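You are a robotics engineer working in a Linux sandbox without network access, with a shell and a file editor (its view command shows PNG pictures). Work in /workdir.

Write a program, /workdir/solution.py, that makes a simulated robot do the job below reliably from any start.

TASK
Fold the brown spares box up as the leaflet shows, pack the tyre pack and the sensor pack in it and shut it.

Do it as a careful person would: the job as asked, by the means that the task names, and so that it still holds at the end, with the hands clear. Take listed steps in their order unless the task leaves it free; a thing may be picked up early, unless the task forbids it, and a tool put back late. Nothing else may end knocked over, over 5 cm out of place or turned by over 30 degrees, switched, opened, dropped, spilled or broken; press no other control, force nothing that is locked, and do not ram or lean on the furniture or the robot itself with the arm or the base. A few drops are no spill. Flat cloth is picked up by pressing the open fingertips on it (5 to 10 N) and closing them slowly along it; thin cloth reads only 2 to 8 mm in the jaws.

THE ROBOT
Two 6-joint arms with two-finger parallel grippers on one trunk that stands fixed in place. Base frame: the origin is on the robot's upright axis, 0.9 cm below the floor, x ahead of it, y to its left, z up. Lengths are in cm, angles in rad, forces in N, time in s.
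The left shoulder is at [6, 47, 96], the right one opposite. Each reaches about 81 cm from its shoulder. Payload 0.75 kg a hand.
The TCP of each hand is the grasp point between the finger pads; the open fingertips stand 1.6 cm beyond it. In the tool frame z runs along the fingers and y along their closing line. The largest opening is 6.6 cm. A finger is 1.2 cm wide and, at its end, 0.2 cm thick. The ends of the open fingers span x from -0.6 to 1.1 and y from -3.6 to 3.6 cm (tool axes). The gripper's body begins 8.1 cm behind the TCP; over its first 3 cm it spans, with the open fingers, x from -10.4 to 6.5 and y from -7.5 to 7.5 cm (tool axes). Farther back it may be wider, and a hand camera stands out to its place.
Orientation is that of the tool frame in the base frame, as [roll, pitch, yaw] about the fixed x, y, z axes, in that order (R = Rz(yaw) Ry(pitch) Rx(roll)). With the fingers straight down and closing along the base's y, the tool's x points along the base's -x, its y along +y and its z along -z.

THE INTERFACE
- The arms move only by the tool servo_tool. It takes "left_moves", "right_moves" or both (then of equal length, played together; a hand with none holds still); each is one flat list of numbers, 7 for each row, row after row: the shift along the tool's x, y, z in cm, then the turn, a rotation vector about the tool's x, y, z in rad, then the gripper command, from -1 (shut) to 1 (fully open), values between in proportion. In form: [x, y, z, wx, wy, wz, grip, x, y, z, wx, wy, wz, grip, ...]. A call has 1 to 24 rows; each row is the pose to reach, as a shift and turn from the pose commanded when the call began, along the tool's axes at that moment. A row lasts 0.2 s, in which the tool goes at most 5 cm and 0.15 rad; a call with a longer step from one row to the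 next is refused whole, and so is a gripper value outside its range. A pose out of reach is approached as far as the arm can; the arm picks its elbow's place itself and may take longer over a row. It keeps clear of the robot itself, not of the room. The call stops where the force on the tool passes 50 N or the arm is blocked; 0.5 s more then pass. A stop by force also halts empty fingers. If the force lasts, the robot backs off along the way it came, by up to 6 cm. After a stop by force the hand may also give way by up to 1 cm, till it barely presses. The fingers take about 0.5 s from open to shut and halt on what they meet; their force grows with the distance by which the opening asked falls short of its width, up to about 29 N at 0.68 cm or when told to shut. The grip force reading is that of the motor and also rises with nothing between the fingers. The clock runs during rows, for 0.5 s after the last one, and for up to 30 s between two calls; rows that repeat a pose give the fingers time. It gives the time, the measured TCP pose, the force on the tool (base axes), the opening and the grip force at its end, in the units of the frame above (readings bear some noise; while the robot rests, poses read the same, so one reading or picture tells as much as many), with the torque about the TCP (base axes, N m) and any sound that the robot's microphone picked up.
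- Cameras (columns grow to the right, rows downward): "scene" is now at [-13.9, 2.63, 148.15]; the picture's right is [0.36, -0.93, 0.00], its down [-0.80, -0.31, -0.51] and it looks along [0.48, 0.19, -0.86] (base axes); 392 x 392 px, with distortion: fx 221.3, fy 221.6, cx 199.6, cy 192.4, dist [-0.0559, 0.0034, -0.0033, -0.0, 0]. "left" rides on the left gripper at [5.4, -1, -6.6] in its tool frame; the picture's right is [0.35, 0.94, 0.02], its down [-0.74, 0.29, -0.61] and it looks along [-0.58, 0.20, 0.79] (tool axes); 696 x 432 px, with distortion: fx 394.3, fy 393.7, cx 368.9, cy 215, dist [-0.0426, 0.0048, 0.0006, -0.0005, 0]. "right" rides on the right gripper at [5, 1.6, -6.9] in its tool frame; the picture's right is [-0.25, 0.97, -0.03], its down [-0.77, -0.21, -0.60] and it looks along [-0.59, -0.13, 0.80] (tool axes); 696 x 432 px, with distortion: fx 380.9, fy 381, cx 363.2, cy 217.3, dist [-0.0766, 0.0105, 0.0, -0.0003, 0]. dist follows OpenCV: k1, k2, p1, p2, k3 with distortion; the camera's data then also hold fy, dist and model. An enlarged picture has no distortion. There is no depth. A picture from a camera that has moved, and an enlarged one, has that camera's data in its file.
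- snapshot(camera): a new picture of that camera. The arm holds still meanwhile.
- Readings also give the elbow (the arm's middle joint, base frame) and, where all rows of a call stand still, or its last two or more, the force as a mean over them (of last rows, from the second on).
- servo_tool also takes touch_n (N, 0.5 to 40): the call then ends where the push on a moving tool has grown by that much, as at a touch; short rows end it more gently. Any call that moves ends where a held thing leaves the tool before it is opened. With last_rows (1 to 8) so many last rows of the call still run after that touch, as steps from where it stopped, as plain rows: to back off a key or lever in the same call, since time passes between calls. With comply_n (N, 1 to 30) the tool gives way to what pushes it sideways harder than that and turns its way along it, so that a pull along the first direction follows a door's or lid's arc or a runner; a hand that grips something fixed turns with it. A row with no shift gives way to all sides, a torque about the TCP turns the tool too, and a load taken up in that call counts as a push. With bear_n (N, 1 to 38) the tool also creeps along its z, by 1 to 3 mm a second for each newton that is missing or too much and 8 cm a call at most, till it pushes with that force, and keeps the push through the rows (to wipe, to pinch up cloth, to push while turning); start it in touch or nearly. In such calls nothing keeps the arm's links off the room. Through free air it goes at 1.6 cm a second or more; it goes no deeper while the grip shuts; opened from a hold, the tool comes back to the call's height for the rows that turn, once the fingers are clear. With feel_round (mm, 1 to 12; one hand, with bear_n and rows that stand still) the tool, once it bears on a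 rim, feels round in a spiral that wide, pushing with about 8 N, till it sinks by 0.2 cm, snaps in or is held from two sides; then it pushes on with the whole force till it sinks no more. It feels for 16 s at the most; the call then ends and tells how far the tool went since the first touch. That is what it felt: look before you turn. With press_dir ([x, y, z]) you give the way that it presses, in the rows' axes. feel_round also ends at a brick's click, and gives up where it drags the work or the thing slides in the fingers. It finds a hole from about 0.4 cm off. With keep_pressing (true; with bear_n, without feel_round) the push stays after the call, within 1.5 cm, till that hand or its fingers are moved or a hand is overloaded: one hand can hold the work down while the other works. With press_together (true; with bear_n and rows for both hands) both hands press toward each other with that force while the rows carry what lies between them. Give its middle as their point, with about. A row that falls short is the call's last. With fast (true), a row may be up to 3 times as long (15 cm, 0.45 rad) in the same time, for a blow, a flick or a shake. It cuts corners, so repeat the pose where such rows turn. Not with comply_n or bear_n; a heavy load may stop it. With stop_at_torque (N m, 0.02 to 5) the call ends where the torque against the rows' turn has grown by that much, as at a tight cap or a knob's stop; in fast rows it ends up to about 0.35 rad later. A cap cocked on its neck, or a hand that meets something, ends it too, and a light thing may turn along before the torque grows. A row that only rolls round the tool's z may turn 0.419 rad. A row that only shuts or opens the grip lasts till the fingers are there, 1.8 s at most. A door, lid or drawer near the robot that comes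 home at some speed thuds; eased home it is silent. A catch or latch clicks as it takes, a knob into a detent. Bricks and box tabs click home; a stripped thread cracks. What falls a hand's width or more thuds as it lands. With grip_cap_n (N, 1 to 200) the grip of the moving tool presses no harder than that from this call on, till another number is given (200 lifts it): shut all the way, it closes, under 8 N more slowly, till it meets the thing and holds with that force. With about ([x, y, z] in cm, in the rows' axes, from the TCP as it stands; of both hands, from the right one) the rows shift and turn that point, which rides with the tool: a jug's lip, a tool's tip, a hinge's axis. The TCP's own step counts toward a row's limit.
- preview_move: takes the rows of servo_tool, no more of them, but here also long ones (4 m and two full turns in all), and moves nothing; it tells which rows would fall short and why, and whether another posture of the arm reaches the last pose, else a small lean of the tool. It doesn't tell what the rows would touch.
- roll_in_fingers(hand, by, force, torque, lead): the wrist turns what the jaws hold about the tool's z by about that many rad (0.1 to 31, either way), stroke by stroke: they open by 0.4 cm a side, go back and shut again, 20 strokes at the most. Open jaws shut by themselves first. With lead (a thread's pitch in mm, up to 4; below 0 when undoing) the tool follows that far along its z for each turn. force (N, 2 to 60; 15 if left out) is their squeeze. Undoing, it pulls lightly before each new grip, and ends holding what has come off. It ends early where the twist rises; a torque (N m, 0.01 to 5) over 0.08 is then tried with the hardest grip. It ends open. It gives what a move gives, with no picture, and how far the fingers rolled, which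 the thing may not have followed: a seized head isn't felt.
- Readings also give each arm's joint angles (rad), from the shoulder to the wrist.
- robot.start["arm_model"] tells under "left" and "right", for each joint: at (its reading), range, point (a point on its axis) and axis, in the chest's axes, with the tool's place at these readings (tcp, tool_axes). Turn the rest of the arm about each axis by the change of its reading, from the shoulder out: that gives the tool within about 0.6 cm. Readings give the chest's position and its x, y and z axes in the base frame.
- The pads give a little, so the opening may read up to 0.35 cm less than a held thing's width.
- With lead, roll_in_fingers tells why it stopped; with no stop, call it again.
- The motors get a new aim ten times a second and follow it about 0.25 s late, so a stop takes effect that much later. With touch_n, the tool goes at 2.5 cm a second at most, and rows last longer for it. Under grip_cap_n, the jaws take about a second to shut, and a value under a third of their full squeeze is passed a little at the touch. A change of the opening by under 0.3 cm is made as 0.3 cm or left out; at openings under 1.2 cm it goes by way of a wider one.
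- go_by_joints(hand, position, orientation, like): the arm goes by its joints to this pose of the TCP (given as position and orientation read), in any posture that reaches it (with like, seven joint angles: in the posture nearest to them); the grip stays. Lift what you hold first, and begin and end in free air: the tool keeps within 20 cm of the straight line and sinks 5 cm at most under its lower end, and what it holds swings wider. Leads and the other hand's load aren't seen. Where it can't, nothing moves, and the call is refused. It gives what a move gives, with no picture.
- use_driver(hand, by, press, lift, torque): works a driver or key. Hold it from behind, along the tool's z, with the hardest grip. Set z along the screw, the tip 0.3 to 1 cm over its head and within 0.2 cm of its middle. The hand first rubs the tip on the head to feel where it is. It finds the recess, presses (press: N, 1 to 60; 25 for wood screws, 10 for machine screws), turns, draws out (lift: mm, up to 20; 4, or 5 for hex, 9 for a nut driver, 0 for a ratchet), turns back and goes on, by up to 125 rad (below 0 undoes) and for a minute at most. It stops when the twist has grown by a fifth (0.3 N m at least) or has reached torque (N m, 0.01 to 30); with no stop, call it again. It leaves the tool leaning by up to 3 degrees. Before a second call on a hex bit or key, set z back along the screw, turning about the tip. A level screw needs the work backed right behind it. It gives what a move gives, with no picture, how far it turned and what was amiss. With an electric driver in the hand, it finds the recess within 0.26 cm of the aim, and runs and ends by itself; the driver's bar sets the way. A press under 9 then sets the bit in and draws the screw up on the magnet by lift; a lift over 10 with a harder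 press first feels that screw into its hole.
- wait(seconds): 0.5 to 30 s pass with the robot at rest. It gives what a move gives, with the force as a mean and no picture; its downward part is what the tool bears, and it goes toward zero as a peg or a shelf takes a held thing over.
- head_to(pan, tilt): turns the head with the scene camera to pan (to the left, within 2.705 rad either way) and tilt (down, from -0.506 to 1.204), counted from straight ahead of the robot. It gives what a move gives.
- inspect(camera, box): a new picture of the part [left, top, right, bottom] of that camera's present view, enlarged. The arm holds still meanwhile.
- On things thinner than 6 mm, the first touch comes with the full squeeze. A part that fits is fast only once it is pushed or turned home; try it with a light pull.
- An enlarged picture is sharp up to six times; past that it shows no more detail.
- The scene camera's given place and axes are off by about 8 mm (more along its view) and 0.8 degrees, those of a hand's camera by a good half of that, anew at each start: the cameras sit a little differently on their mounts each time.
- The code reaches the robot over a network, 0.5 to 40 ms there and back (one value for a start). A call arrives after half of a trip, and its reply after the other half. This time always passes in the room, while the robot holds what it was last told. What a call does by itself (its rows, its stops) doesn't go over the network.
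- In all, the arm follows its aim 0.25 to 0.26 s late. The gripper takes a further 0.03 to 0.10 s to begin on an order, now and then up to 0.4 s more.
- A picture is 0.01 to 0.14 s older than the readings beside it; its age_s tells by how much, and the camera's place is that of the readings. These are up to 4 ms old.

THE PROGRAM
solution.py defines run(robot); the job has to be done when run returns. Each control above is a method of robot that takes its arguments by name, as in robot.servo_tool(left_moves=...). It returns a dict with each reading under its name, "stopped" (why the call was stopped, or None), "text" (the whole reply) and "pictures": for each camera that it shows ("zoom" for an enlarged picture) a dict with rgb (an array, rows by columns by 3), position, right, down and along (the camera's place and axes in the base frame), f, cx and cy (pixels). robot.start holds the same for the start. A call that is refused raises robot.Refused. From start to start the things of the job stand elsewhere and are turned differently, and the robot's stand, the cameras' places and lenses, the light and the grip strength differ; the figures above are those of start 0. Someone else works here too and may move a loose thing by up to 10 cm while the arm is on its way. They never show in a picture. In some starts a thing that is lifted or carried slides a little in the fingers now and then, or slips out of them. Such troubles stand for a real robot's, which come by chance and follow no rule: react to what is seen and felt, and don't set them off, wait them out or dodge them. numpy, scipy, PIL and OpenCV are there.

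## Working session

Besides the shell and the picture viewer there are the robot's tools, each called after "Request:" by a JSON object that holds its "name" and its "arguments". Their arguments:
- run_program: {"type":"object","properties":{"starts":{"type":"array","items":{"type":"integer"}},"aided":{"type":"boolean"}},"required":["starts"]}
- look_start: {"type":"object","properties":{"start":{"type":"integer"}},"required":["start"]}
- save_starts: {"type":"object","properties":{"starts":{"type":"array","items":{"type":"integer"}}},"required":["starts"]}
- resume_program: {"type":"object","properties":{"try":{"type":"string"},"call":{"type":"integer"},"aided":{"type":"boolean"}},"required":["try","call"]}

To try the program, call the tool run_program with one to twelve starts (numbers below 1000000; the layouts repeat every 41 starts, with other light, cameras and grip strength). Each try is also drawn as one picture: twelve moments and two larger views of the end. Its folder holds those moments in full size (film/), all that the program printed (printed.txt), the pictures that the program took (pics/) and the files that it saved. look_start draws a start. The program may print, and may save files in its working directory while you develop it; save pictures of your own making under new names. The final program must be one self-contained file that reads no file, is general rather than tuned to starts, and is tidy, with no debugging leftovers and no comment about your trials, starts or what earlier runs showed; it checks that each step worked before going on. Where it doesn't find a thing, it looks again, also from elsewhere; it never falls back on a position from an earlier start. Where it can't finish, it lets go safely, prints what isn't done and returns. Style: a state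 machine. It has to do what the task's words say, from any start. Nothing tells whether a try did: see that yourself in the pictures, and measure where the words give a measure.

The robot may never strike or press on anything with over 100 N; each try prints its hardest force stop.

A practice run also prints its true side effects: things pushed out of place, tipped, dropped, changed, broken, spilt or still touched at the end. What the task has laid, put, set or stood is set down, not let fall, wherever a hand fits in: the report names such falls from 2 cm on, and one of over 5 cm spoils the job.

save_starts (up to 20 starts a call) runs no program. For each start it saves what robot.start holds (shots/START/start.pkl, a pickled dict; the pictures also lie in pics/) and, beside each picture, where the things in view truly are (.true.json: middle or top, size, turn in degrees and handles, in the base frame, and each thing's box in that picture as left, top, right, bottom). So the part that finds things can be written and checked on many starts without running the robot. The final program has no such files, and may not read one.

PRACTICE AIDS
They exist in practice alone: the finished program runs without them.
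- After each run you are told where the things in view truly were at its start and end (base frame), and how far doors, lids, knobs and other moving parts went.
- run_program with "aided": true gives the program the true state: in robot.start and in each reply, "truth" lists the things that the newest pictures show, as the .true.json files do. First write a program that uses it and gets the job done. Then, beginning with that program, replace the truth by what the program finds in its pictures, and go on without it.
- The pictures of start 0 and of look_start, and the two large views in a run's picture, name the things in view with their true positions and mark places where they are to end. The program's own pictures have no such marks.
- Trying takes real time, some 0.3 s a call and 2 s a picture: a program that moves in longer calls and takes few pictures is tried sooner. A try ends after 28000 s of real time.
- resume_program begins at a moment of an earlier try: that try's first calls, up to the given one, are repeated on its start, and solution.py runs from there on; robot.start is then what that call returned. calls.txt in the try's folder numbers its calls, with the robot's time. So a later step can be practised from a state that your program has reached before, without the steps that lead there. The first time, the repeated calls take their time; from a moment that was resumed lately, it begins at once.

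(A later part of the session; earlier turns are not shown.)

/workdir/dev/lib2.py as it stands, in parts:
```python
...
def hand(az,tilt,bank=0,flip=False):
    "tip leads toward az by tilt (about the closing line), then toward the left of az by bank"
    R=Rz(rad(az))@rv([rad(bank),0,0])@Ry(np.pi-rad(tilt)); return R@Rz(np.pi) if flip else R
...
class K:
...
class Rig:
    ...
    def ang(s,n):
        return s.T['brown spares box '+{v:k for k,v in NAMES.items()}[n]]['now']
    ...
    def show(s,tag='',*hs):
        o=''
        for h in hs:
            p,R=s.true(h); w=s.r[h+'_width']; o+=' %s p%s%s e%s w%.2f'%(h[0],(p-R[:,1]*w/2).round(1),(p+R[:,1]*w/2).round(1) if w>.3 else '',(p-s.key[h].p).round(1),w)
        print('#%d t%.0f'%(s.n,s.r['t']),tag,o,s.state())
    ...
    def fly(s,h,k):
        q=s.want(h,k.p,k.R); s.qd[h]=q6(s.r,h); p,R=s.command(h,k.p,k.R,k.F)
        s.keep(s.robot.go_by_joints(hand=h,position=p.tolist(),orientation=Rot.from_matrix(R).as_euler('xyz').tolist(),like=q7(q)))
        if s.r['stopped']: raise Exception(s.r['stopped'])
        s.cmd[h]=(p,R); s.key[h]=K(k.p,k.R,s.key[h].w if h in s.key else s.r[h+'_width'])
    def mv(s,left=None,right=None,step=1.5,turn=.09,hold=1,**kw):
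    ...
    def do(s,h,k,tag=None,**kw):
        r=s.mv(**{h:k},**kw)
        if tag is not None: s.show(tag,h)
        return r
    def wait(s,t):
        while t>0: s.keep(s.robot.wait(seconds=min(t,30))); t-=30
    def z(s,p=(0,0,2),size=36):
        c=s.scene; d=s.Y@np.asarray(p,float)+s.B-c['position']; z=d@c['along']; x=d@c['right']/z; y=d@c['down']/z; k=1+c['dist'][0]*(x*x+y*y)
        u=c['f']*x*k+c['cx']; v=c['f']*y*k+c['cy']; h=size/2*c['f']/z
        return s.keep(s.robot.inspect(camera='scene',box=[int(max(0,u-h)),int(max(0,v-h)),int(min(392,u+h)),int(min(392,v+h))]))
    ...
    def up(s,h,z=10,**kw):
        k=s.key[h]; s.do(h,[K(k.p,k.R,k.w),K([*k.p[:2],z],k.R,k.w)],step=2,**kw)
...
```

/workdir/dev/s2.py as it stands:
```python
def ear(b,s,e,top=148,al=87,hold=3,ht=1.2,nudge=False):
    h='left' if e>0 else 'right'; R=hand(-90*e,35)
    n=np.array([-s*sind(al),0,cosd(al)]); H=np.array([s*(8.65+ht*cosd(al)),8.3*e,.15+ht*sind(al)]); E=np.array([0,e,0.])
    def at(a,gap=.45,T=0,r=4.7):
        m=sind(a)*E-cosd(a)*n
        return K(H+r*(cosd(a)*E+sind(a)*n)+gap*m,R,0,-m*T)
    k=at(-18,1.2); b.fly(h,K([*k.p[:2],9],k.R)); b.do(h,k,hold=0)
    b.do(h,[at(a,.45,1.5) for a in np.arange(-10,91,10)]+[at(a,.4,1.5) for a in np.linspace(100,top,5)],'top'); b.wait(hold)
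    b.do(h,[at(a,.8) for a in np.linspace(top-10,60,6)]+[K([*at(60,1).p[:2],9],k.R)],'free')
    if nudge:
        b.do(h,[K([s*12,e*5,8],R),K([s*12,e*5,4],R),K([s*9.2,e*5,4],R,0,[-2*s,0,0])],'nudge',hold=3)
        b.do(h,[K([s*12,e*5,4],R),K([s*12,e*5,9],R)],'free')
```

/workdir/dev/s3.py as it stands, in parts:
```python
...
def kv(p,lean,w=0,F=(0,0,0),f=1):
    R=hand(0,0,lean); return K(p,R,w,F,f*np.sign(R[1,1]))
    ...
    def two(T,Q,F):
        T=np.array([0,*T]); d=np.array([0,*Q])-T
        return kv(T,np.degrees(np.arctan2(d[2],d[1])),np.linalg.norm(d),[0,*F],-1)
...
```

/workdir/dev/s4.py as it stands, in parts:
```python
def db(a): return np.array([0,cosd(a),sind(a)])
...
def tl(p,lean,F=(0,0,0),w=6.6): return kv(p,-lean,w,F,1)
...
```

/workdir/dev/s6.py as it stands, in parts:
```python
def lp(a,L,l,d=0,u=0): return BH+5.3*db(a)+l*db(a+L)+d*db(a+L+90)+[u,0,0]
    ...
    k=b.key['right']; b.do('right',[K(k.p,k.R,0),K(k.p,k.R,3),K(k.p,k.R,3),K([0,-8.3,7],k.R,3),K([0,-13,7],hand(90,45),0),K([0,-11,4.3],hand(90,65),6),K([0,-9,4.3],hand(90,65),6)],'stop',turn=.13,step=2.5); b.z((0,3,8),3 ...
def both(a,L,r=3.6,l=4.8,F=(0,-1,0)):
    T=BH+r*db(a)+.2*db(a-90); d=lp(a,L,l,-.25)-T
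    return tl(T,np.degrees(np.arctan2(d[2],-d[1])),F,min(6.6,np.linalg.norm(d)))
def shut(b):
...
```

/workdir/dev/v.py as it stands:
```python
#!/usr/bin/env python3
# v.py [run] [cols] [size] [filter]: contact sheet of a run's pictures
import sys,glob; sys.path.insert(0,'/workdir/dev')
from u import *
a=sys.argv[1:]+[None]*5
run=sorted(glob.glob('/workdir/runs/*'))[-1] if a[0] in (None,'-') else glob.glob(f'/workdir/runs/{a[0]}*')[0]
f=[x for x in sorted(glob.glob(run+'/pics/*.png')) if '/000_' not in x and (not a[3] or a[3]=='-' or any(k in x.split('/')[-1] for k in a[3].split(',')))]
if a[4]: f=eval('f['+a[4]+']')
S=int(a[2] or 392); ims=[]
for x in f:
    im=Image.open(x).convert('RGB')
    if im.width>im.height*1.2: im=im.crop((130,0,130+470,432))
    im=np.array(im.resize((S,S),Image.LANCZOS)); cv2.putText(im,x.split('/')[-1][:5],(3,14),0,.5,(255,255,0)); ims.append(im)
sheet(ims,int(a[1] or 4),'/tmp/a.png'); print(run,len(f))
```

Request:
{"name": "resume_program", "arguments": {"try": "050_start18", "call": 205, "aided": true}}

```text
start 18: the program ran to its end; ended at 531 s after 41 calls; force stops 0; side effects: spares box front is still touched; picture: runs/051_start18/film.png
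truly, at the start (base frame, cm): brown spares box middle [39.9, 3.4, 74.7], turned 6.0 degrees; tyre pack middle [34.4, -36.0, 75.5], turned -93.0 degrees; brown spares box inside top [39.8, 3.5, 74.9], turned 6.0 degrees; sensor pack middle [40.4, -24.4, 75.4], turned 104.0 degrees; brown spares box back wall middle [38.7, 14.6, 74.7], turned to -0.0 degrees (shut 90.0, open 0.0); brown spares box left side middle [28.6, 2.2, 74.7], turned to 0.0 degrees (shut 90.0, open 0.0); brown spares box left back ear middle [27.5, 13.4, 74.7], turned to 0.0 degrees (shut 90.0, open 0.0); brown spares box right side middle [51.1, 4.5, 74.7], turned to -0.0 degrees (shut 90.0, open 0.0); brown spares box front wall middle [41.0, -7.9, 74.7], turned to -0.0 degrees (shut 90.0, open 0.0); brown spares box left front ear middle [29.8, -9.0, 74.7], turned to -0.0 degrees (shut 90.0, open 0.0); brown spares box right back ear middle [49.9, 15.7, 74.7], turned to 0.0 degrees (shut 90.0, open 0.0); brown spares box lid middle [37.6, 25.4, 74.7], turned to 0.0 degrees (shut 90.0, open 0.0); brown spares box left lid wing middle [27.4, 24.7, 74.7], turned to 0.0 degrees (shut 90.0, open 0.0); brown spares box wall top middle [41.3, -10.9, 74.7], turned to -0.0 degrees (shut 90.0, open 0.0); brown spares box inner wall middle [41.6, -13.8, 74.7], turned to -0.0 degrees (shut 90.0, open 0.0); brown spares box right front ear middle [52.2, -6.7, 74.7], turned to -0.0 degrees (shut 90.0, open 0.0)
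truly, at the end (base frame, cm): brown spares box middle [39.0, -8.8, 74.7], turned 8.0 degrees; tyre pack middle [36.0, -9.1, 75.8], turned -82.0 degrees; brown spares box inside top [39.0, -8.7, 74.9], turned 8.0 degrees; sensor pack middle [42.8, -10.3, 75.7], turned 100.0 degrees; brown spares box wall top middle [40.2, -17.1, 80.1], turned to 84.0 degrees (shut 90.0, open 0.0); brown spares box front wall middle [40.2, -17.4, 77.4], turned to 89.5 degrees (shut 90.0, open 0.0); brown spares box inner wall middle [40.1, -16.7, 77.5], turned to 95.2 degrees (shut 90.0, open 0.0); brown spares box lid middle [36.4, 9.8, 83.5], turned to 0.0 degrees (shut 90.0, open 0.0); brown spares box left front ear middle [34.5, -17.9, 77.4], turned to 89.6 degrees (shut 90.0, open 0.0); brown spares box right front ear middle [45.9, -16.3, 77.4], turned to 89.6 degrees (shut 90.0, open 0.0); brown spares box lid flap middle [35.6, 15.6, 91.0], turned to 58.4 degrees (shut 90.0, open 0.0); brown spares box right lid wing middle [44.5, 9.9, 85.3], turned to 93.3 degrees (shut 90.0, open 0.0); brown spares box left lid wing middle [28.5, 7.6, 85.3], turned to 91.3 degrees (shut 90.0, open 0.0); brown spares box left side middle [30.4, -10.0, 77.4], turned to 89.7 degrees (shut 90.0, open 0.0); brown spares box right side middle [47.6, -7.6, 77.4], turned to 89.4 degrees (shut 90.0, open 0.0); brown spares box back wall middle [37.5, 1.7, 76.5], turned to 40.7 degrees (shut 90.0, open 0.0)
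truly, parts that move: brown spares box back wall turns from 90 (shut) to 0 (open) degrees: -0 at the start, -0.4 to 90.6 on the way, 40.7 at the end; brown spares box left side turns from 90 (shut) to 0 (open) degrees: 0 at the start, 0 to 89.7 on the way, 89.7 at the end; brown spares box left back ear turns from 90 (shut) to 0 (open) degrees: 0 at the start, 0 to 93.2 on the way, 93.1 at the end; brown spares box right side turns from 90 (shut) to 0 (open) degrees: -0 at the start, -0 to 89.5 on the way, 89.4 at the end; brown spares box front wall turns from 90 (shut) to 0 (open) degrees: -0 at the start, -0 to 90.3 on the way, 89.5 at the end; brown spares box left front ear turns from 90 (shut) to 0 (open) degrees: -0 at the start, -0 to 89.9 on the way, 89.6 at the end; brown spares box right back ear turns from 90 (shut) to 0 (open) degrees: 0 at the start, 0 to 93.8 on the way, 93.7 at the end; brown spares box lid turns from 90 (shut) to 0 (open) degrees: 0 at the start, -1 to 14 on the way, 0 at the end
```

```bash
cd /workdir; dev/o2 | grep -v -E ' (grip|out|edge|under) '; dev/v.py - 5 360 zoom -4: 2>&1 | tail -1
```

```text
#11 t457 push  l p[-0. 28.  1.][-0.1 34.5  0.1] e[-0.  0. -0.] w6.60 RW=93 LW=94 |box [-0.1 -0.1  0.1] 0 0
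#12 t460 arc  l p[-0.1 26.   4.8][-0.1 32.5  3.9] e[-0.1 -0.1  0.2] w6.60 RW=93 LW=94 FL=58 |box [-0.1 -0.2  0.1] 0 0
#15 t468 fold  l p[ 0.2 22.5  4.2][ 0.2 29.1  3.2] e[ 0.2 -0.1  0. ] w6.60 RW=93 LW=94 FL=111 |box [-0.1 -0.2  0.1] 0 0
#16 t469 held  RW=93 LW=94 FL=111 |box [-0.1 -0.2  0.1] 0 0
#18 t472 free  l p[-0.  27.2 10.1][-0.  33.8  9.2] e[-0.   0.1  0.2] w6.60 RW=93 LW=94 FL=58 |box [-0.1 -0.2  0.1] 0 0
#26 t486 in  l p[-10.   24.    1.8][-6.  24.   1.8] e[ 0.1  0.1 -0.2] w4.03 RW=93 LW=94 FL=58 |box [-0.  -0.1  0.1] 0 0
#28 t491 lift  l p[-8.3 18.  12.6] e[-0.1  0.5 -0.2] w0.20 BW=44 LID=5 LW=92 FL=58 |box [-0.  -0.1  0.1] 0 0
#30 t497 lower  l p[-8.4 22.7  6.9] e[-0.2  0.2 -0.2] w0.20 BW=18 LID=3 LW=91 FL=58 |box [-0.  -0.1  0.1] 0 0
#31 t499 free  l p[-9.3 24.3 11.8][-6.8 24.3 11.8] e[ 0.  -0.2  0.1] w2.48 LID=-1 LW=91 FL=58 |box [-0.  -0.1  0.1] 0 0
#33 t507 up  l p[ 0.2  8.2 11.4] e[ 0.2  0.3 -0.1] w0.00 BW=89 LID=7 RW=93 LW=91 |box [0.  0.  0.2] 0 1
#34 t508 up  l p[ 0.2  7.3 11.2] e[0.2 0.3 0. ] w0.00 BW=91 LID=14 RW=93 LW=91 |box [0.  0.  0.2] 0 1
#37 t521 back  l p[-0.  16.4  8.3] e[-0.  -0.1  0. ] w0.00 BW=49 LID=1 RW=93 LW=91 FL=58 |box [0.  0.  0.1] 0 0
#39 t527 stop  r p[ 3.  -9.   4.4][-3.1 -8.9  4.4] e[-0.1  0.1  0.1] w6.04 BW=48 LID=1 RW=93 LW=91 FL=58 |box [-0.1  0.1  0.1] 0 0
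#41 t531 turn  l p[-0.  22.   9.1] e[-0.  -0.   0.1] w0.00 BW=41 RW=93 LW=91 FL=58 |box [-0.1  0.2  0.1] 0 0
Traceback (most recent call last):
  File "solution.py", line 208, in run
    try: main(robot)
         ~~~~^^^^^^^
  File "solution.py", line 379, in main
    grab(b,10); raise_lid(b); shut(b)
                              ~~~~^^^
  File "solution.py", line 361, in shut
    b.do(h,[top(45,0,85,0),top(60,5,85,0),top(75,10,80,2),top(88,15,75,5)],'up',step=2,turn=.12)
    ~~~~^^^^^^^^^^^^^^^^^^^^^^^^^^^^^^^^^^^^^^^^^^^^^^^^^^^^^^^^^^^^^^^^^^^^^^^^^^^^^^^^^^^^^^^^
Exception: body too low left [ 0.   16.    7.08] 0.4535969245923557

/workdir/runs/051_start18 4
```

```bash
cd /workdir/dev; sed -i "s/top(45,0,85,0),top(60,5,85,0),top(75,10,80,2),top(88,15,75,5)/top(42,0,75,0),top(60,5,78,0),top(75,10,78,2),top(88,15,75,5)/" s6.py
cat > r.py <<'E'
def main(robot):
    b=Rig(robot); b.fly('left',tl([0,22,9],80,w=0)); b.fly('right',K([0,-9.1,4.3],hand(90,65)))
    shut(b)
E
sed -i "s/^    b.do(h,\[K(\[0,22,9.5\].*$//" s6.py
./mk s2.py s3.py s4.py s5.py s6.py r.py; tail -2 ../runs/051*/calls.txt
```

```text
245 526.9 s inspect
246 531.0 s servo_tool
```

Request:
{"name": "resume_program", "arguments": {"try": "051_start18", "call": 246, "aided": true}}

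```text
start 18: the program ran to its end; ended at 535 s after 4 calls; force stops 0; side effects: spares box front is still touched; spares box lid is still touched; picture: runs/052_start18/film.png
truly, at the start (base frame, cm): brown spares box middle [39.9, 3.4, 74.7], turned 6.0 degrees; tyre pack middle [34.4, -36.0, 75.5], turned -93.0 degrees; brown spares box inside top [39.8, 3.5, 74.9], turned 6.0 degrees; sensor pack middle [40.4, -24.4, 75.4], turned 104.0 degrees; brown spares box back wall middle [38.7, 14.6, 74.7], turned to -0.0 degrees (shut 90.0, open 0.0); brown spares box left side middle [28.6, 2.2, 74.7], turned to 0.0 degrees (shut 90.0, open 0.0); brown spares box left back ear middle [27.5, 13.4, 74.7], turned to 0.0 degrees (shut 90.0, open 0.0); brown spares box right side middle [51.1, 4.5, 74.7], turned to -0.0 degrees (shut 90.0, open 0.0); brown spares box front wall middle [41.0, -7.9, 74.7], turned to -0.0 degrees (shut 90.0, open 0.0); brown spares box left front ear middle [29.8, -9.0, 74.7], turned to -0.0 degrees (shut 90.0, open 0.0); brown spares box right back ear middle [49.9, 15.7, 74.7], turned to 0.0 degrees (shut 90.0, open 0.0); brown spares box lid middle [37.6, 25.4, 74.7], turned to 0.0 degrees (shut 90.0, open 0.0); brown spares box left lid wing middle [27.4, 24.7, 74.7], turned to 0.0 degrees (shut 90.0, open 0.0); brown spares box wall top middle [41.3, -10.9, 74.7], turned to -0.0 degrees (shut 90.0, open 0.0); brown spares box inner wall middle [41.6, -13.8, 74.7], turned to -0.0 degrees (shut 90.0, open 0.0); brown spares box right front ear middle [52.2, -6.7, 74.7], turned to -0.0 degrees (shut 90.0, open 0.0)
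truly, at the end (base frame, cm): brown spares box middle [39.5, -8.9, 74.7], turned 8.0 degrees; tyre pack middle [36.5, -9.2, 75.8], turned -82.0 degrees; brown spares box inside top [39.5, -8.7, 74.9], turned 8.0 degrees; sensor pack middle [43.3, -10.6, 75.7], turned 99.0 degrees; brown spares box wall top middle [40.7, -17.2, 80.0], turned to 84.2 degrees (shut 90.0, open 0.0); brown spares box front wall middle [40.7, -17.5, 77.4], turned to 89.5 degrees (shut 90.0, open 0.0); brown spares box inner wall middle [40.6, -16.8, 77.5], turned to 95.0 degrees (shut 90.0, open 0.0); brown spares box back wall middle [38.4, -0.4, 77.4], turned to 90.5 degrees (shut 90.0, open 0.0); brown spares box lid middle [38.5, -1.1, 88.2], turned to 4.4 degrees (shut 90.0, open 0.0); brown spares box left front ear middle [35.0, -18.0, 77.4], turned to 89.6 degrees (shut 90.0, open 0.0); brown spares box right front ear middle [46.3, -16.4, 77.4], turned to 89.6 degrees (shut 90.0, open 0.0); brown spares box left back ear middle [32.7, -1.6, 77.4], turned to 92.9 degrees (shut 90.0, open 0.0); brown spares box right back ear middle [44.1, -0.1, 77.4], turned to 93.5 degrees (shut 90.0, open 0.0); brown spares box left lid wing middle [30.7, -4.3, 88.3], turned to 91.3 degrees (shut 90.0, open 0.0); brown spares box right lid wing middle [46.7, -2.1, 88.3], turned to 93.3 degrees (shut 90.0, open 0.0); brown spares box left side middle [30.9, -10.1, 77.4], turned to 89.7 degrees (shut 90.0, open 0.0)
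truly, parts that move: brown spares box back wall turns from 90 (shut) to 0 (open) degrees: -0 at the start, -0 to 90.6 on the way, 90.5 at the end; brown spares box left side turns from 90 (shut) to 0 (open) degrees: 0 at the start, 0 to 89.7 on the way, 89.7 at the end; brown spares box left back ear turns from 90 (shut) to 0 (open) degrees: 0 at the start, 0 to 93.2 on the way, 92.9 at the end; brown spares box right side turns from 90 (shut) to 0 (open) degrees: -0 at the start, -0 to 89.4 on the way, 89.4 at the end; brown spares box front wall turns from 90 (shut) to 0 (open) degrees: -0 at the start, -0 to 89.5 on the way, 89.5 at the end; brown spares box left front ear turns from 90 (shut) to 0 (open) degrees: -0 at the start, -0 to 89.9 on the way, 89.6 at the end; brown spares box right back ear turns from 90 (shut) to 0 (open) degrees: 0 at the start, 0 to 93.9 on the way, 93.5 at the end; brown spares box lid turns from 90 (shut) to 0 (open) degrees: 0 at the start, -1 to 14 on the way, 4.4 at the end
```

```bash
cd /workdir; dev/o2 | grep -v -E ' (grip|out|edge|under) '; dev/v.py - 5 400 zoom -4: 2>&1 | tail -1
```

```text
#4 t535 up  l p[ 0.2  8.3 10.1][0.2 9.5 5.3] e[ 0.2  0.2 -0.1] w4.98 BW=90 LID=4 RW=93 LW=91 |box [ 0.5 -0.2  0.1] 0 0
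Traceback (most recent call last):
  File "solution.py", line 208, in run
    try: main(robot)
         ~~~~^^^^^^^
  File "solution.py", line 377, in main
    shut(b)
    ~~~~^^^
  File "solution.py", line 363, in shut
    b.do(h,both(90,L,r=np.interp(L,[25,70],[2,3.6])),str(L)); assert b.ang('BW')>70
    ~~~~^^^^^^^^^^^^^^^^^^^^^^^^^^^^^^^^^^^^^^^^^^^^^^^^^^^^
Exception: body too low left [0.   8.03 5.35] 0.5076325024455155

ValueError: max() iterable argument is empty
```

```bash
cd /workdir/dev; sed -i "s/,r=np.interp(L,\[25,70\],\[2,3.6\])//" s6.py
./mk s2.py s3.py s4.py s5.py s6.py r.py
```

```text
(no output)
```

Request:
{"name": "resume_program", "arguments": {"try": "051_start18", "call": 246, "aided": true}}

```text
start 18: the program ran to its end; ended at 583 s after 24 calls; force stops 0; side effects: none; picture: runs/053_start18/film.png
truly, at the start (base frame, cm): brown spares box middle [39.9, 3.4, 74.7], turned 6.0 degrees; tyre pack middle [34.4, -36.0, 75.5], turned -93.0 degrees; brown spares box inside top [39.8, 3.5, 74.9], turned 6.0 degrees; sensor pack middle [40.4, -24.4, 75.4], turned 104.0 degrees; brown spares box back wall middle [38.7, 14.6, 74.7], turned to -0.0 degrees (shut 90.0, open 0.0); brown spares box left side middle [28.6, 2.2, 74.7], turned to 0.0 degrees (shut 90.0, open 0.0); brown spares box left back ear middle [27.5, 13.4, 74.7], turned to 0.0 degrees (shut 90.0, open 0.0); brown spares box right side middle [51.1, 4.5, 74.7], turned to -0.0 degrees (shut 90.0, open 0.0); brown spares box front wall middle [41.0, -7.9, 74.7], turned to -0.0 degrees (shut 90.0, open 0.0); brown spares box left front ear middle [29.8, -9.0, 74.7], turned to -0.0 degrees (shut 90.0, open 0.0); brown spares box right back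 ear middle [49.9, 15.7, 74.7], turned to 0.0 degrees (shut 90.0, open 0.0); brown spares box lid middle [37.6, 25.4, 74.7], turned to 0.0 degrees (shut 90.0, open 0.0); brown spares box left lid wing middle [27.4, 24.7, 74.7], turned to 0.0 degrees (shut 90.0, open 0.0); brown spares box wall top middle [41.3, -10.9, 74.7], turned to -0.0 degrees (shut 90.0, open 0.0); brown spares box inner wall middle [41.6, -13.8, 74.7], turned to -0.0 degrees (shut 90.0, open 0.0); brown spares box right front ear middle [52.2, -6.7, 74.7], turned to -0.0 degrees (shut 90.0, open 0.0)
truly, at the end (base frame, cm): brown spares box middle [39.2, -8.8, 74.7], turned 8.0 degrees; tyre pack middle [36.1, -9.4, 75.8], turned -81.0 degrees; brown spares box inside top [39.2, -8.6, 74.9], turned 8.0 degrees; sensor pack middle [43.1, -11.0, 75.7], turned 99.0 degrees; brown spares box wall top middle [40.4, -17.1, 80.0], turned to 84.4 degrees (shut 90.0, open 0.0); brown spares box lid middle [37.3, 4.0, 86.6], turned to 41.3 degrees (shut 90.0, open 0.0); brown spares box front wall middle [40.4, -17.4, 77.4], turned to 89.5 degrees (shut 90.0, open 0.0); brown spares box inner wall middle [40.3, -16.7, 77.5], turned to 94.8 degrees (shut 90.0, open 0.0); brown spares box lid flap middle [37.5, 2.5, 95.8], turned to 66.0 degrees (shut 90.0, open 0.0); brown spares box right lid wing middle [45.6, 3.1, 87.1], turned to 93.2 degrees (shut 90.0, open 0.0); brown spares box left lid wing middle [29.6, 0.8, 87.1], turned to 91.3 degrees (shut 90.0, open 0.0); brown spares box back wall middle [37.7, 1.6, 76.6], turned to 45.2 degrees (shut 90.0, open 0.0); brown spares box right back ear middle [43.7, 0.3, 77.4], turned to 89.0 degrees (shut 90.0, open 0.0); brown spares box left back ear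 middle [32.3, -1.4, 77.4], turned to 89.3 degrees (shut 90.0, open 0.0); brown spares box left side middle [30.6, -10.0, 77.4], turned to 89.7 degrees (shut 90.0, open 0.0); brown spares box right side middle [47.8, -7.6, 77.4], turned to 89.4 degrees (shut 90.0, open 0.0)
truly, parts that move: brown spares box back wall turns from 90 (shut) to 0 (open) degrees: -0 at the start, -0 to 90.6 on the way, 45.2 at the end; brown spares box left side turns from 90 (shut) to 0 (open) degrees: 0 at the start, 0 to 89.7 on the way, 89.7 at the end; brown spares box left back ear turns from 90 (shut) to 0 (open) degrees: 0 at the start, 0 to 93.3 on the way, 89.3 at the end; brown spares box right side turns from 90 (shut) to 0 (open) degrees: -0 at the start, -0 to 89.4 on the way, 89.4 at the end; brown spares box front wall turns from 90 (shut) to 0 (open) degrees: -0 at the start, -0 to 90.4 on the way, 89.5 at the end; brown spares box left front ear turns from 90 (shut) to 0 (open) degrees: -0 at the start, -0 to -0 on the way, -0 at the end; brown spares box right back ear turns from 90 (shut) to 0 (open) degrees: 0 at the start, 0 to 93.7 on the way, 89 at the end; brown spares box lid turns from 90 (shut) to 0 (open) degrees: 0 at the start, -0.1 to 75.6 on the way, 41.3 at the end
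```

```bash
cd /workdir; dev/o2 | grep -v -E ' (grip|out|edge|under) '; dev/v.py - 5 400 zoom -4: 2>&1 | tail -1
```

```text
#4 t535 up  l p[ 0.2  8.3 10.1][0.2 9.5 5.3] e[ 0.2  0.2 -0.1] w4.98 BW=90 LID=4 RW=93 LW=91 FL=59 |box [ 0.5 -0.2  0.1] 0 0
#5 t536 25  l p[ 0.5  7.1 10. ][0.4 9.  3.8] e[0.4 0.2 0.1] w6.47 BW=91 LID=18 RW=93 LW=91 FL=59 |box [ 0.7 -0.2  0.1] 0 0
#6 t538 40  l p[0.5 6.  9.1][0.4 9.2 3.5] e[ 0.5  0.3 -0.2] w6.44 BW=91 LID=34 RW=93 LW=91 FL=59 |box [ 0.7 -0.3  0.1] 0 0
#7 t539 50  l p[0.6 5.4 8.6][0.5 9.3 3.4] e[ 0.6  0.4 -0.2] w6.44 BW=91 LID=44 RW=93 LW=91 FL=59 |box [ 0.7 -0.3  0.1] 0 0
#8 t540 60  l p[0.6 4.9 8. ][0.5 9.1 3.7] e[ 0.6  0.3 -0.1] w6.04 BW=91 LID=55 RW=93 LW=91 FL=59 |box [ 0.7 -0.3  0.1] 0 0
#9 t541 68  l p[0.6 4.7 7.6][0.5 9.3 3.8] e[0.6 0.4 0.1] w6.04 BW=91 LID=61 RW=93 LW=91 FL=59 |box [ 0.7 -0.3  0.1] 0 0
#10 t543 meet  r p[ 1.9 -8.9 10.2][-2.  -8.9 10.2] e[-0.   0.2  0.1] w3.99 BW=91 LID=58 RW=93 LW=91 FL=59 |box [ 0.4 -0.7  0.1] 0 0
#11 t544 in  l p[0.3 4.1 7.9][0.2 8.6 4.2] e[ 0.2 -0.2  0.4] w5.78 r p[ 1.8 -6.7  8.6][-2.2 -6.7  8.6] e[-0.2  0.4  0. ] w3.99 BW=91 LID=58 RW=93 LW=91 FL=59 |box [ 0.3 -0.8  0.1] 0 0
#13 t545 72  l p[0.2 4.  7.6][0.2 8.6 4.1] e[ 0.2 -0.2  0.4] w5.78 r p[ 1.7 -6.8  7.5][-2.3 -6.9  7.5] e[-0.3  0.5 -0. ] w3.99 BW=91 LID=62 RW=93 LW=91 FL=59 |box [ 0.3 -0.8  0.1] 0 0
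#14 t546 76  l p[0.3 3.9 7.3][0.2 8.7 4.1] e[ 0.3 -0.1  0.4] w5.78 r p[ 1.7 -7.1  6.4][-2.3 -7.1  6.3] e[-0.3  0.3 -0. ] w3.99 BW=91 LID=65 RW=93 LW=91 FL=59 |box [ 0.3 -0.8  0.1] 0 0
#15 t547 79  l p[0.2 3.8 7.3][0.2 8.7 4.3] e[ 0.2 -0.1  0.6] w5.74 r p[ 1.8 -7.1  6.2][-2.1 -7.1  6.2] e[-0.2  0.4  0.7] w3.93 BW=91 LID=66 RW=93 LW=91 FL=59 |box [ 0.3 -0.8  0.1] 0 0
#17 t550 over  r p[ 2.1 -6.9  9.5][-1.9 -6.8  9.6] e[ 0.1 -0.8 -0.4] w3.96 BW=91 LID=54 RW=93 LW=91 FL=121 |box [ 0.5 -1.7  0.1] 0 0
#18 t552 front  r p[ 1.7 -6.6  5. ][-2.3 -6.6  5.1] e[-0.3 -0.6 -0.7] w3.99 BW=86 LID=76 RW=93 LW=91 FL=117 |box [ 0.2 -1.   0.1] 0 0
#21 t560 off  l p[ 0.1 18.9 12.6][ 0.1 23.9  9.6] e[ 0.1 -0.  -0.1] w5.78 BW=86 LID=76 RW=93 LW=91 FL=117 |box [ 0.2 -0.9  0.1] 0 0
#22 t563 off  r p[  2.  -15.    9.2][ -2.  -15.    9.2] e[0.  0.  0.2] w3.99 BW=45 LID=41 RW=93 LW=91 FL=66 |box [ 0.2 -0.   0.1] 0 0
#24 t583 end  BW=45 LID=41 RW=93 LW=91 FL=66 |box [ 0.2 -0.   0.1] 0 0
/workdir/runs/053_start18 4
```

View /tmp/a.png

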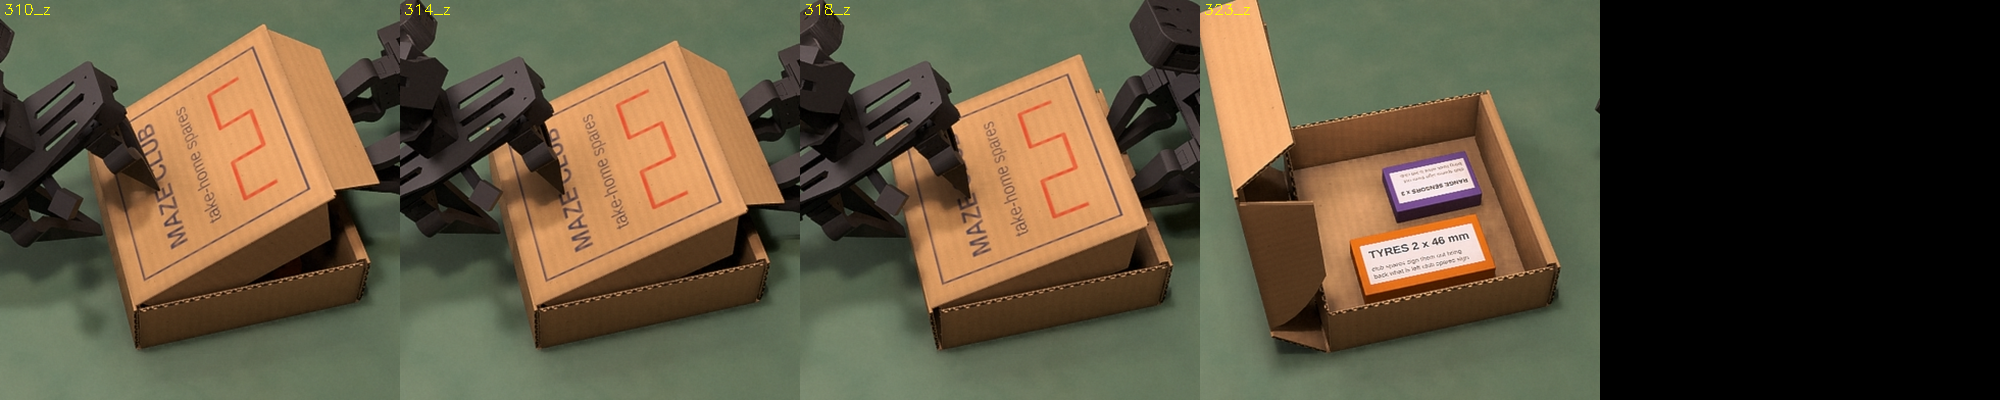

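```bash
cd /workdir/dev; python3 - <<'E'
s=open('s6.py').read()
s=s[:s.index('def both')]+'''def two(P,Q,F=(0,0,0)):
    d=np.array(Q)-P; return kv(P,np.degrees(np.arctan2(d[2],d[1])),np.linalg.norm(d),F,-1)
def shut(b):
    h='left'; l=7
    b.do(h,[K([0,22,9.5],hand(-90,85))],'turn',turn=.13)
    b.do(h,[K(lp(a,L,l,-.4),hand(-90,t)) for a,L,t in ((40,0,88),(55,5,88),(65,8,86),(75,11,84),(85,14,80))],'up',step=2,turn=.12)
    def on(L,a=90): return K(lp(a,L,l+.2+L/90,-.3),hand(-90,np.interp(L,[0,50,90],[80,70,46])))
    b.do(h,[on(L) for L in (20,30,40,50,56,62)],'62'); assert b.ang('BW')>70
    def Q(L): return lp(90,L,12.8,-.15)
    def tuck(L,f,F=(0,0,0),z=0): return two(lp(90,L,16.25)+2.7*db(90+L+f)+.15*db(L+f)+[0,0,z],Q(L)+[0,0,z],F)
    b.do('right',[K([0,-13,5],hand(90,60),5.6),K([0,-14,16],hand(60,25),5.6),tuck(60,55,z=3.5)],'above',step=2.5,turn=.13)
    b.do('right',[tuck(60,55),tuck(65,55),tuck(69,55,(0,0,-1))],'meet')
    b.do(h,[K([0,4,11],hand(-90,65),0),K([0,12,10],hand(-90,65),5),K([0,11,4.3],hand(-90,65),6),K([0,9,4.3],hand(-90,65),6)],'stop')
    b.mv(right=[tuck(69,f,(0,1,-1)) for f in (70,85)]+[tuck(69,104,(0,2.5,-1))],left=K([0,9,4.3],hand(-90,65),6,(0,-2,0))); b.show('in','left','right'); b.z((0,0,4),30)
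    for L in (73,76,78.5): b.do('right',tuck(L,103,(0,2.5,-1)),str(L))
    b.z((0,0,4),30)
    b.do('right',[two([0,-9.3,6.6],Q(79.5),(0,0,-2)),two([0,-10,6.3],Q(85),(0,0,-3)),two([0,-10.2,5.6],Q(90.5),(0,0,-4))],'down'); b.wait(5); b.z((0,0,4),30)
    b.do(h,K([0,15,8],hand(-90,65),6))
    b.up('right'); b.show('off')
    b.wait(30); b.z((0,0,4),30); b.show('end')
'''
open('s6.py','w').write(s)
E
./mk s2.py s3.py s4.py s5.py s6.py r.py
```

```text
(no output)
```

Request:
{"name": "resume_program", "arguments": {"try": "051_start18", "call": 246, "aided": true}}

```text
start 18: the program ran to its end; ended at 597 s after 22 calls; force stops 0; side effects: none; picture: runs/054_start18/film.png
truly, at the start (base frame, cm): brown spares box middle [39.9, 3.4, 74.7], turned 6.0 degrees; tyre pack middle [34.4, -36.0, 75.5], turned -93.0 degrees; brown spares box inside top [39.8, 3.5, 74.9], turned 6.0 degrees; sensor pack middle [40.4, -24.4, 75.4], turned 104.0 degrees; brown spares box back wall middle [38.7, 14.6, 74.7], turned to -0.0 degrees (shut 90.0, open 0.0); brown spares box left side middle [28.6, 2.2, 74.7], turned to 0.0 degrees (shut 90.0, open 0.0); brown spares box left back ear middle [27.5, 13.4, 74.7], turned to 0.0 degrees (shut 90.0, open 0.0); brown spares box right side middle [51.1, 4.5, 74.7], turned to -0.0 degrees (shut 90.0, open 0.0); brown spares box front wall middle [41.0, -7.9, 74.7], turned to -0.0 degrees (shut 90.0, open 0.0); brown spares box left front ear middle [29.8, -9.0, 74.7], turned to -0.0 degrees (shut 90.0, open 0.0); brown spares box right back ear middle [49.9, 15.7, 74.7], turned to 0.0 degrees (shut 90.0, open 0.0); brown spares box lid middle [37.6, 25.4, 74.7], turned to 0.0 degrees (shut 90.0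, open 0.0); brown spares box left lid wing middle [27.4, 24.7, 74.7], turned to 0.0 degrees (shut 90.0, open 0.0); brown spares box wall top middle [41.3, -10.9, 74.7], turned to -0.0 degrees (shut 90.0, open 0.0); brown spares box inner wall middle [41.6, -13.8, 74.7], turned to -0.0 degrees (shut 90.0, open 0.0); brown spares box right front ear middle [52.2, -6.7, 74.7], turned to -0.0 degrees (shut 90.0, open 0.0)
truly, at the end (base frame, cm): brown spares box middle [39.0, -9.2, 74.7], turned 9.0 degrees; brown spares box inside top [38.9, -9.1, 74.9], turned 9.0 degrees; brown spares box wall top middle [40.2, -17.5, 80.0], turned to 84.1 degrees (shut 90.0, open 0.0); brown spares box inner wall middle [40.2, -17.1, 77.5], turned to 95.1 degrees (shut 90.0, open 0.0); brown spares box lid flap middle [40.1, -16.7, 77.3], turned to 86.1 degrees (shut 90.0, open 0.0); brown spares box front wall middle [40.3, -17.8, 77.4], turned to 89.5 degrees (shut 90.0, open 0.0); brown spares box lid middle [38.9, -8.5, 79.8], turned to 93.7 degrees (shut 90.0, open 0.0); brown spares box back wall middle [37.6, -0.6, 77.4], turned to 87.9 degrees (shut 90.0, open 0.0); brown spares box left back ear middle [32.0, -1.9, 77.4], turned to 91.6 degrees (shut 90.0, open 0.0); brown spares box right lid wing middle [46.9, -7.6, 77.7], turned to 93.3 degrees (shut 90.0, open 0.0); brown spares box left lid wing middle [30.8, -10.1, 77.7], turned to 91.3 degrees (shut 90.0, open 0.0); brown spares box right side middle [47.5, -7.9, 77.4], turned to 89.5 degrees (shut 90.0, open 0.0); brown spares box left side middle [30.4, -10.5, 77.4], turned to 89.7 degrees (shut 90.0, open 0.0); spares box leaflet middle [81.0, -0.8, 87.8], turned -96.0 degrees
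truly, parts that move: brown spares box back wall turns from 90 (shut) to 0 (open) degrees: -0 at the start, -0 to 90.6 on the way, 87.9 at the end; brown spares box left side turns from 90 (shut) to 0 (open) degrees: 0 at the start, 0 to 89.7 on the way, 89.7 at the end; brown spares box left back ear turns from 90 (shut) to 0 (open) degrees: 0 at the start, 0 to 93 on the way, 91.6 at the end; brown spares box right side turns from 90 (shut) to 0 (open) degrees: -0 at the start, -0 to 89.5 on the way, 89.5 at the end; brown spares box front wall turns from 90 (shut) to 0 (open) degrees: -0 at the start, -0 to 89.5 on the way, 89.5 at the end; brown spares box left front ear turns from 90 (shut) to 0 (open) degrees: -0 at the start, -0 to -0 on the way, -0 at the end; brown spares box right back ear turns from 90 (shut) to 0 (open) degrees: 0 at the start, 0 to 94.1 on the way, 91.6 at the end; brown spares box lid turns from 90 (shut) to 0 (open) degrees: 0 at the start, -0.1 to 93.7 on the way, 93.7 at the end
```

```bash
cd /workdir; dev/o2 | grep -v -E ' (grip|out|edge|under) '; dev/v.py - 4 400 zoom -4: 2>&1 | tail -1
```

```text
#4 t536 turn  l p[ 0.1 22.   9.6] e[0.1 0.  0.1] w0.00 BW=41 RW=93 LW=91 FL=58 |box [0.  0.  0.1] 0 0
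#5 t539 up  l p[-0.   8.4 12.2] e[-0.   0.  -0.2] w0.00 BW=90 LID=4 RW=93 LW=91 FL=58 |box [ 0.1 -0.   0.1] 0 0
#6 t541 62  l p[0.3 2.  9.5] e[0.3 0.2 0. ] w0.00 BW=91 LID=62 RW=93 LW=91 FL=58 |box [ 0.4 -0.2  0.1] 0 0
#7 t545 above  r p[ 0.2 -8.  16.1][ 0.2 -2.5 15.5] e[ 0.2 -0.1  0. ] w5.54 BW=91 LID=61 RW=93 LW=91 FL=58 |box [ 0.4 -0.4  0.1] 0 0
#8 t547 meet  r p[ 0.  -8.9  9.9][ 0.  -3.4 10.2] e[ 0.  -0.1  0. ] w5.54 BW=91 LID=68 RW=93 LW=91 FL=60 |box [ 0.3 -0.2  0.1] 0 0
#9 t550 stop  l p[-3.   8.9  4.3][3.  8.9 4.3] e[ 0.  -0.1 -0. ] w6.04 BW=90 LID=68 RW=93 LW=91 FL=60 |box [ 0.3 -0.2  0.1] 0 0
#10 t552 in  l p[-3.2  8.8  4.3][2.8 8.8 4.3] e[-0.2 -0.2  0. ] w6.04 r p[ 0.  -7.1  8.5][-0.  -3.4 10. ] e[ 0.  -0.1 -0.1] w4.06 BW=90 LID=71 RW=93 LW=91 FL=106 |box [ 0.3 -0.2  0.1] 0 0
#12 t553 73  r p[ 0.1 -7.3  7.5][ 0.1 -3.6  9.3] e[ 0.1 -0.1 -0.1] w4.06 BW=90 LID=75 RW=93 LW=91 FL=107 |box [ 0.3 -0.2  0.1] 0 0
#13 t554 76  r p[ 0.1 -7.4  6.6][ 0.1 -3.8  8.5] e[ 0.1 -0.1 -0.1] w4.06 BW=90 LID=78 RW=93 LW=91 FL=108 |box [ 0.3 -0.2  0.1] 0 0
#14 t555 78.5  r p[ 0.1 -7.4  5.9][ 0.1 -3.9  8.1] e[ 0.1 -0.  -0.1] w4.06 BW=90 LID=80 RW=93 LW=91 FL=108 |box [ 0.2 -0.2  0.1] 1 0
#16 t557 down  r p[ -0.2 -10.2   5.3][-0.2 -4.2  5.2] e[-0.2  0.  -0.3] w5.97 BW=90 LID=92 RW=93 LW=91 FL=88 |box [-0.1 -0.4  0.1] 1 0
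#20 t566 off  BW=88 LID=94 RW=93 LW=91 FL=86 |box [-0.1 -0.4  0.1] 1 0
#22 t597 end  BW=88 LID=94 RW=93 LW=91 FL=86 |box [-0.1 -0.4  0.1] 1 0
/workdir/runs/054_start18 4
```

View /tmp/a.png

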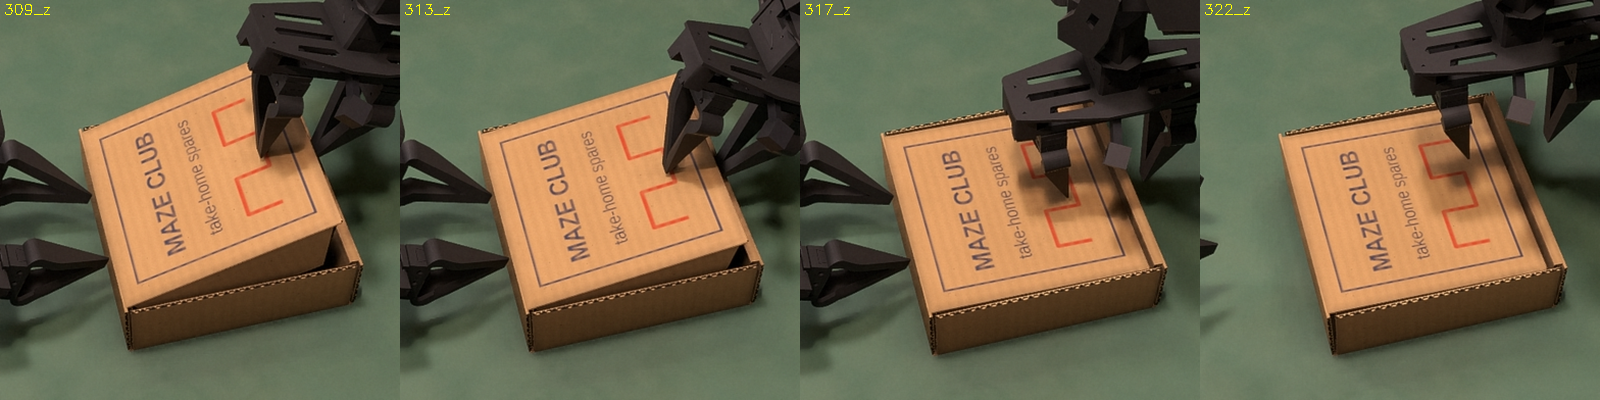

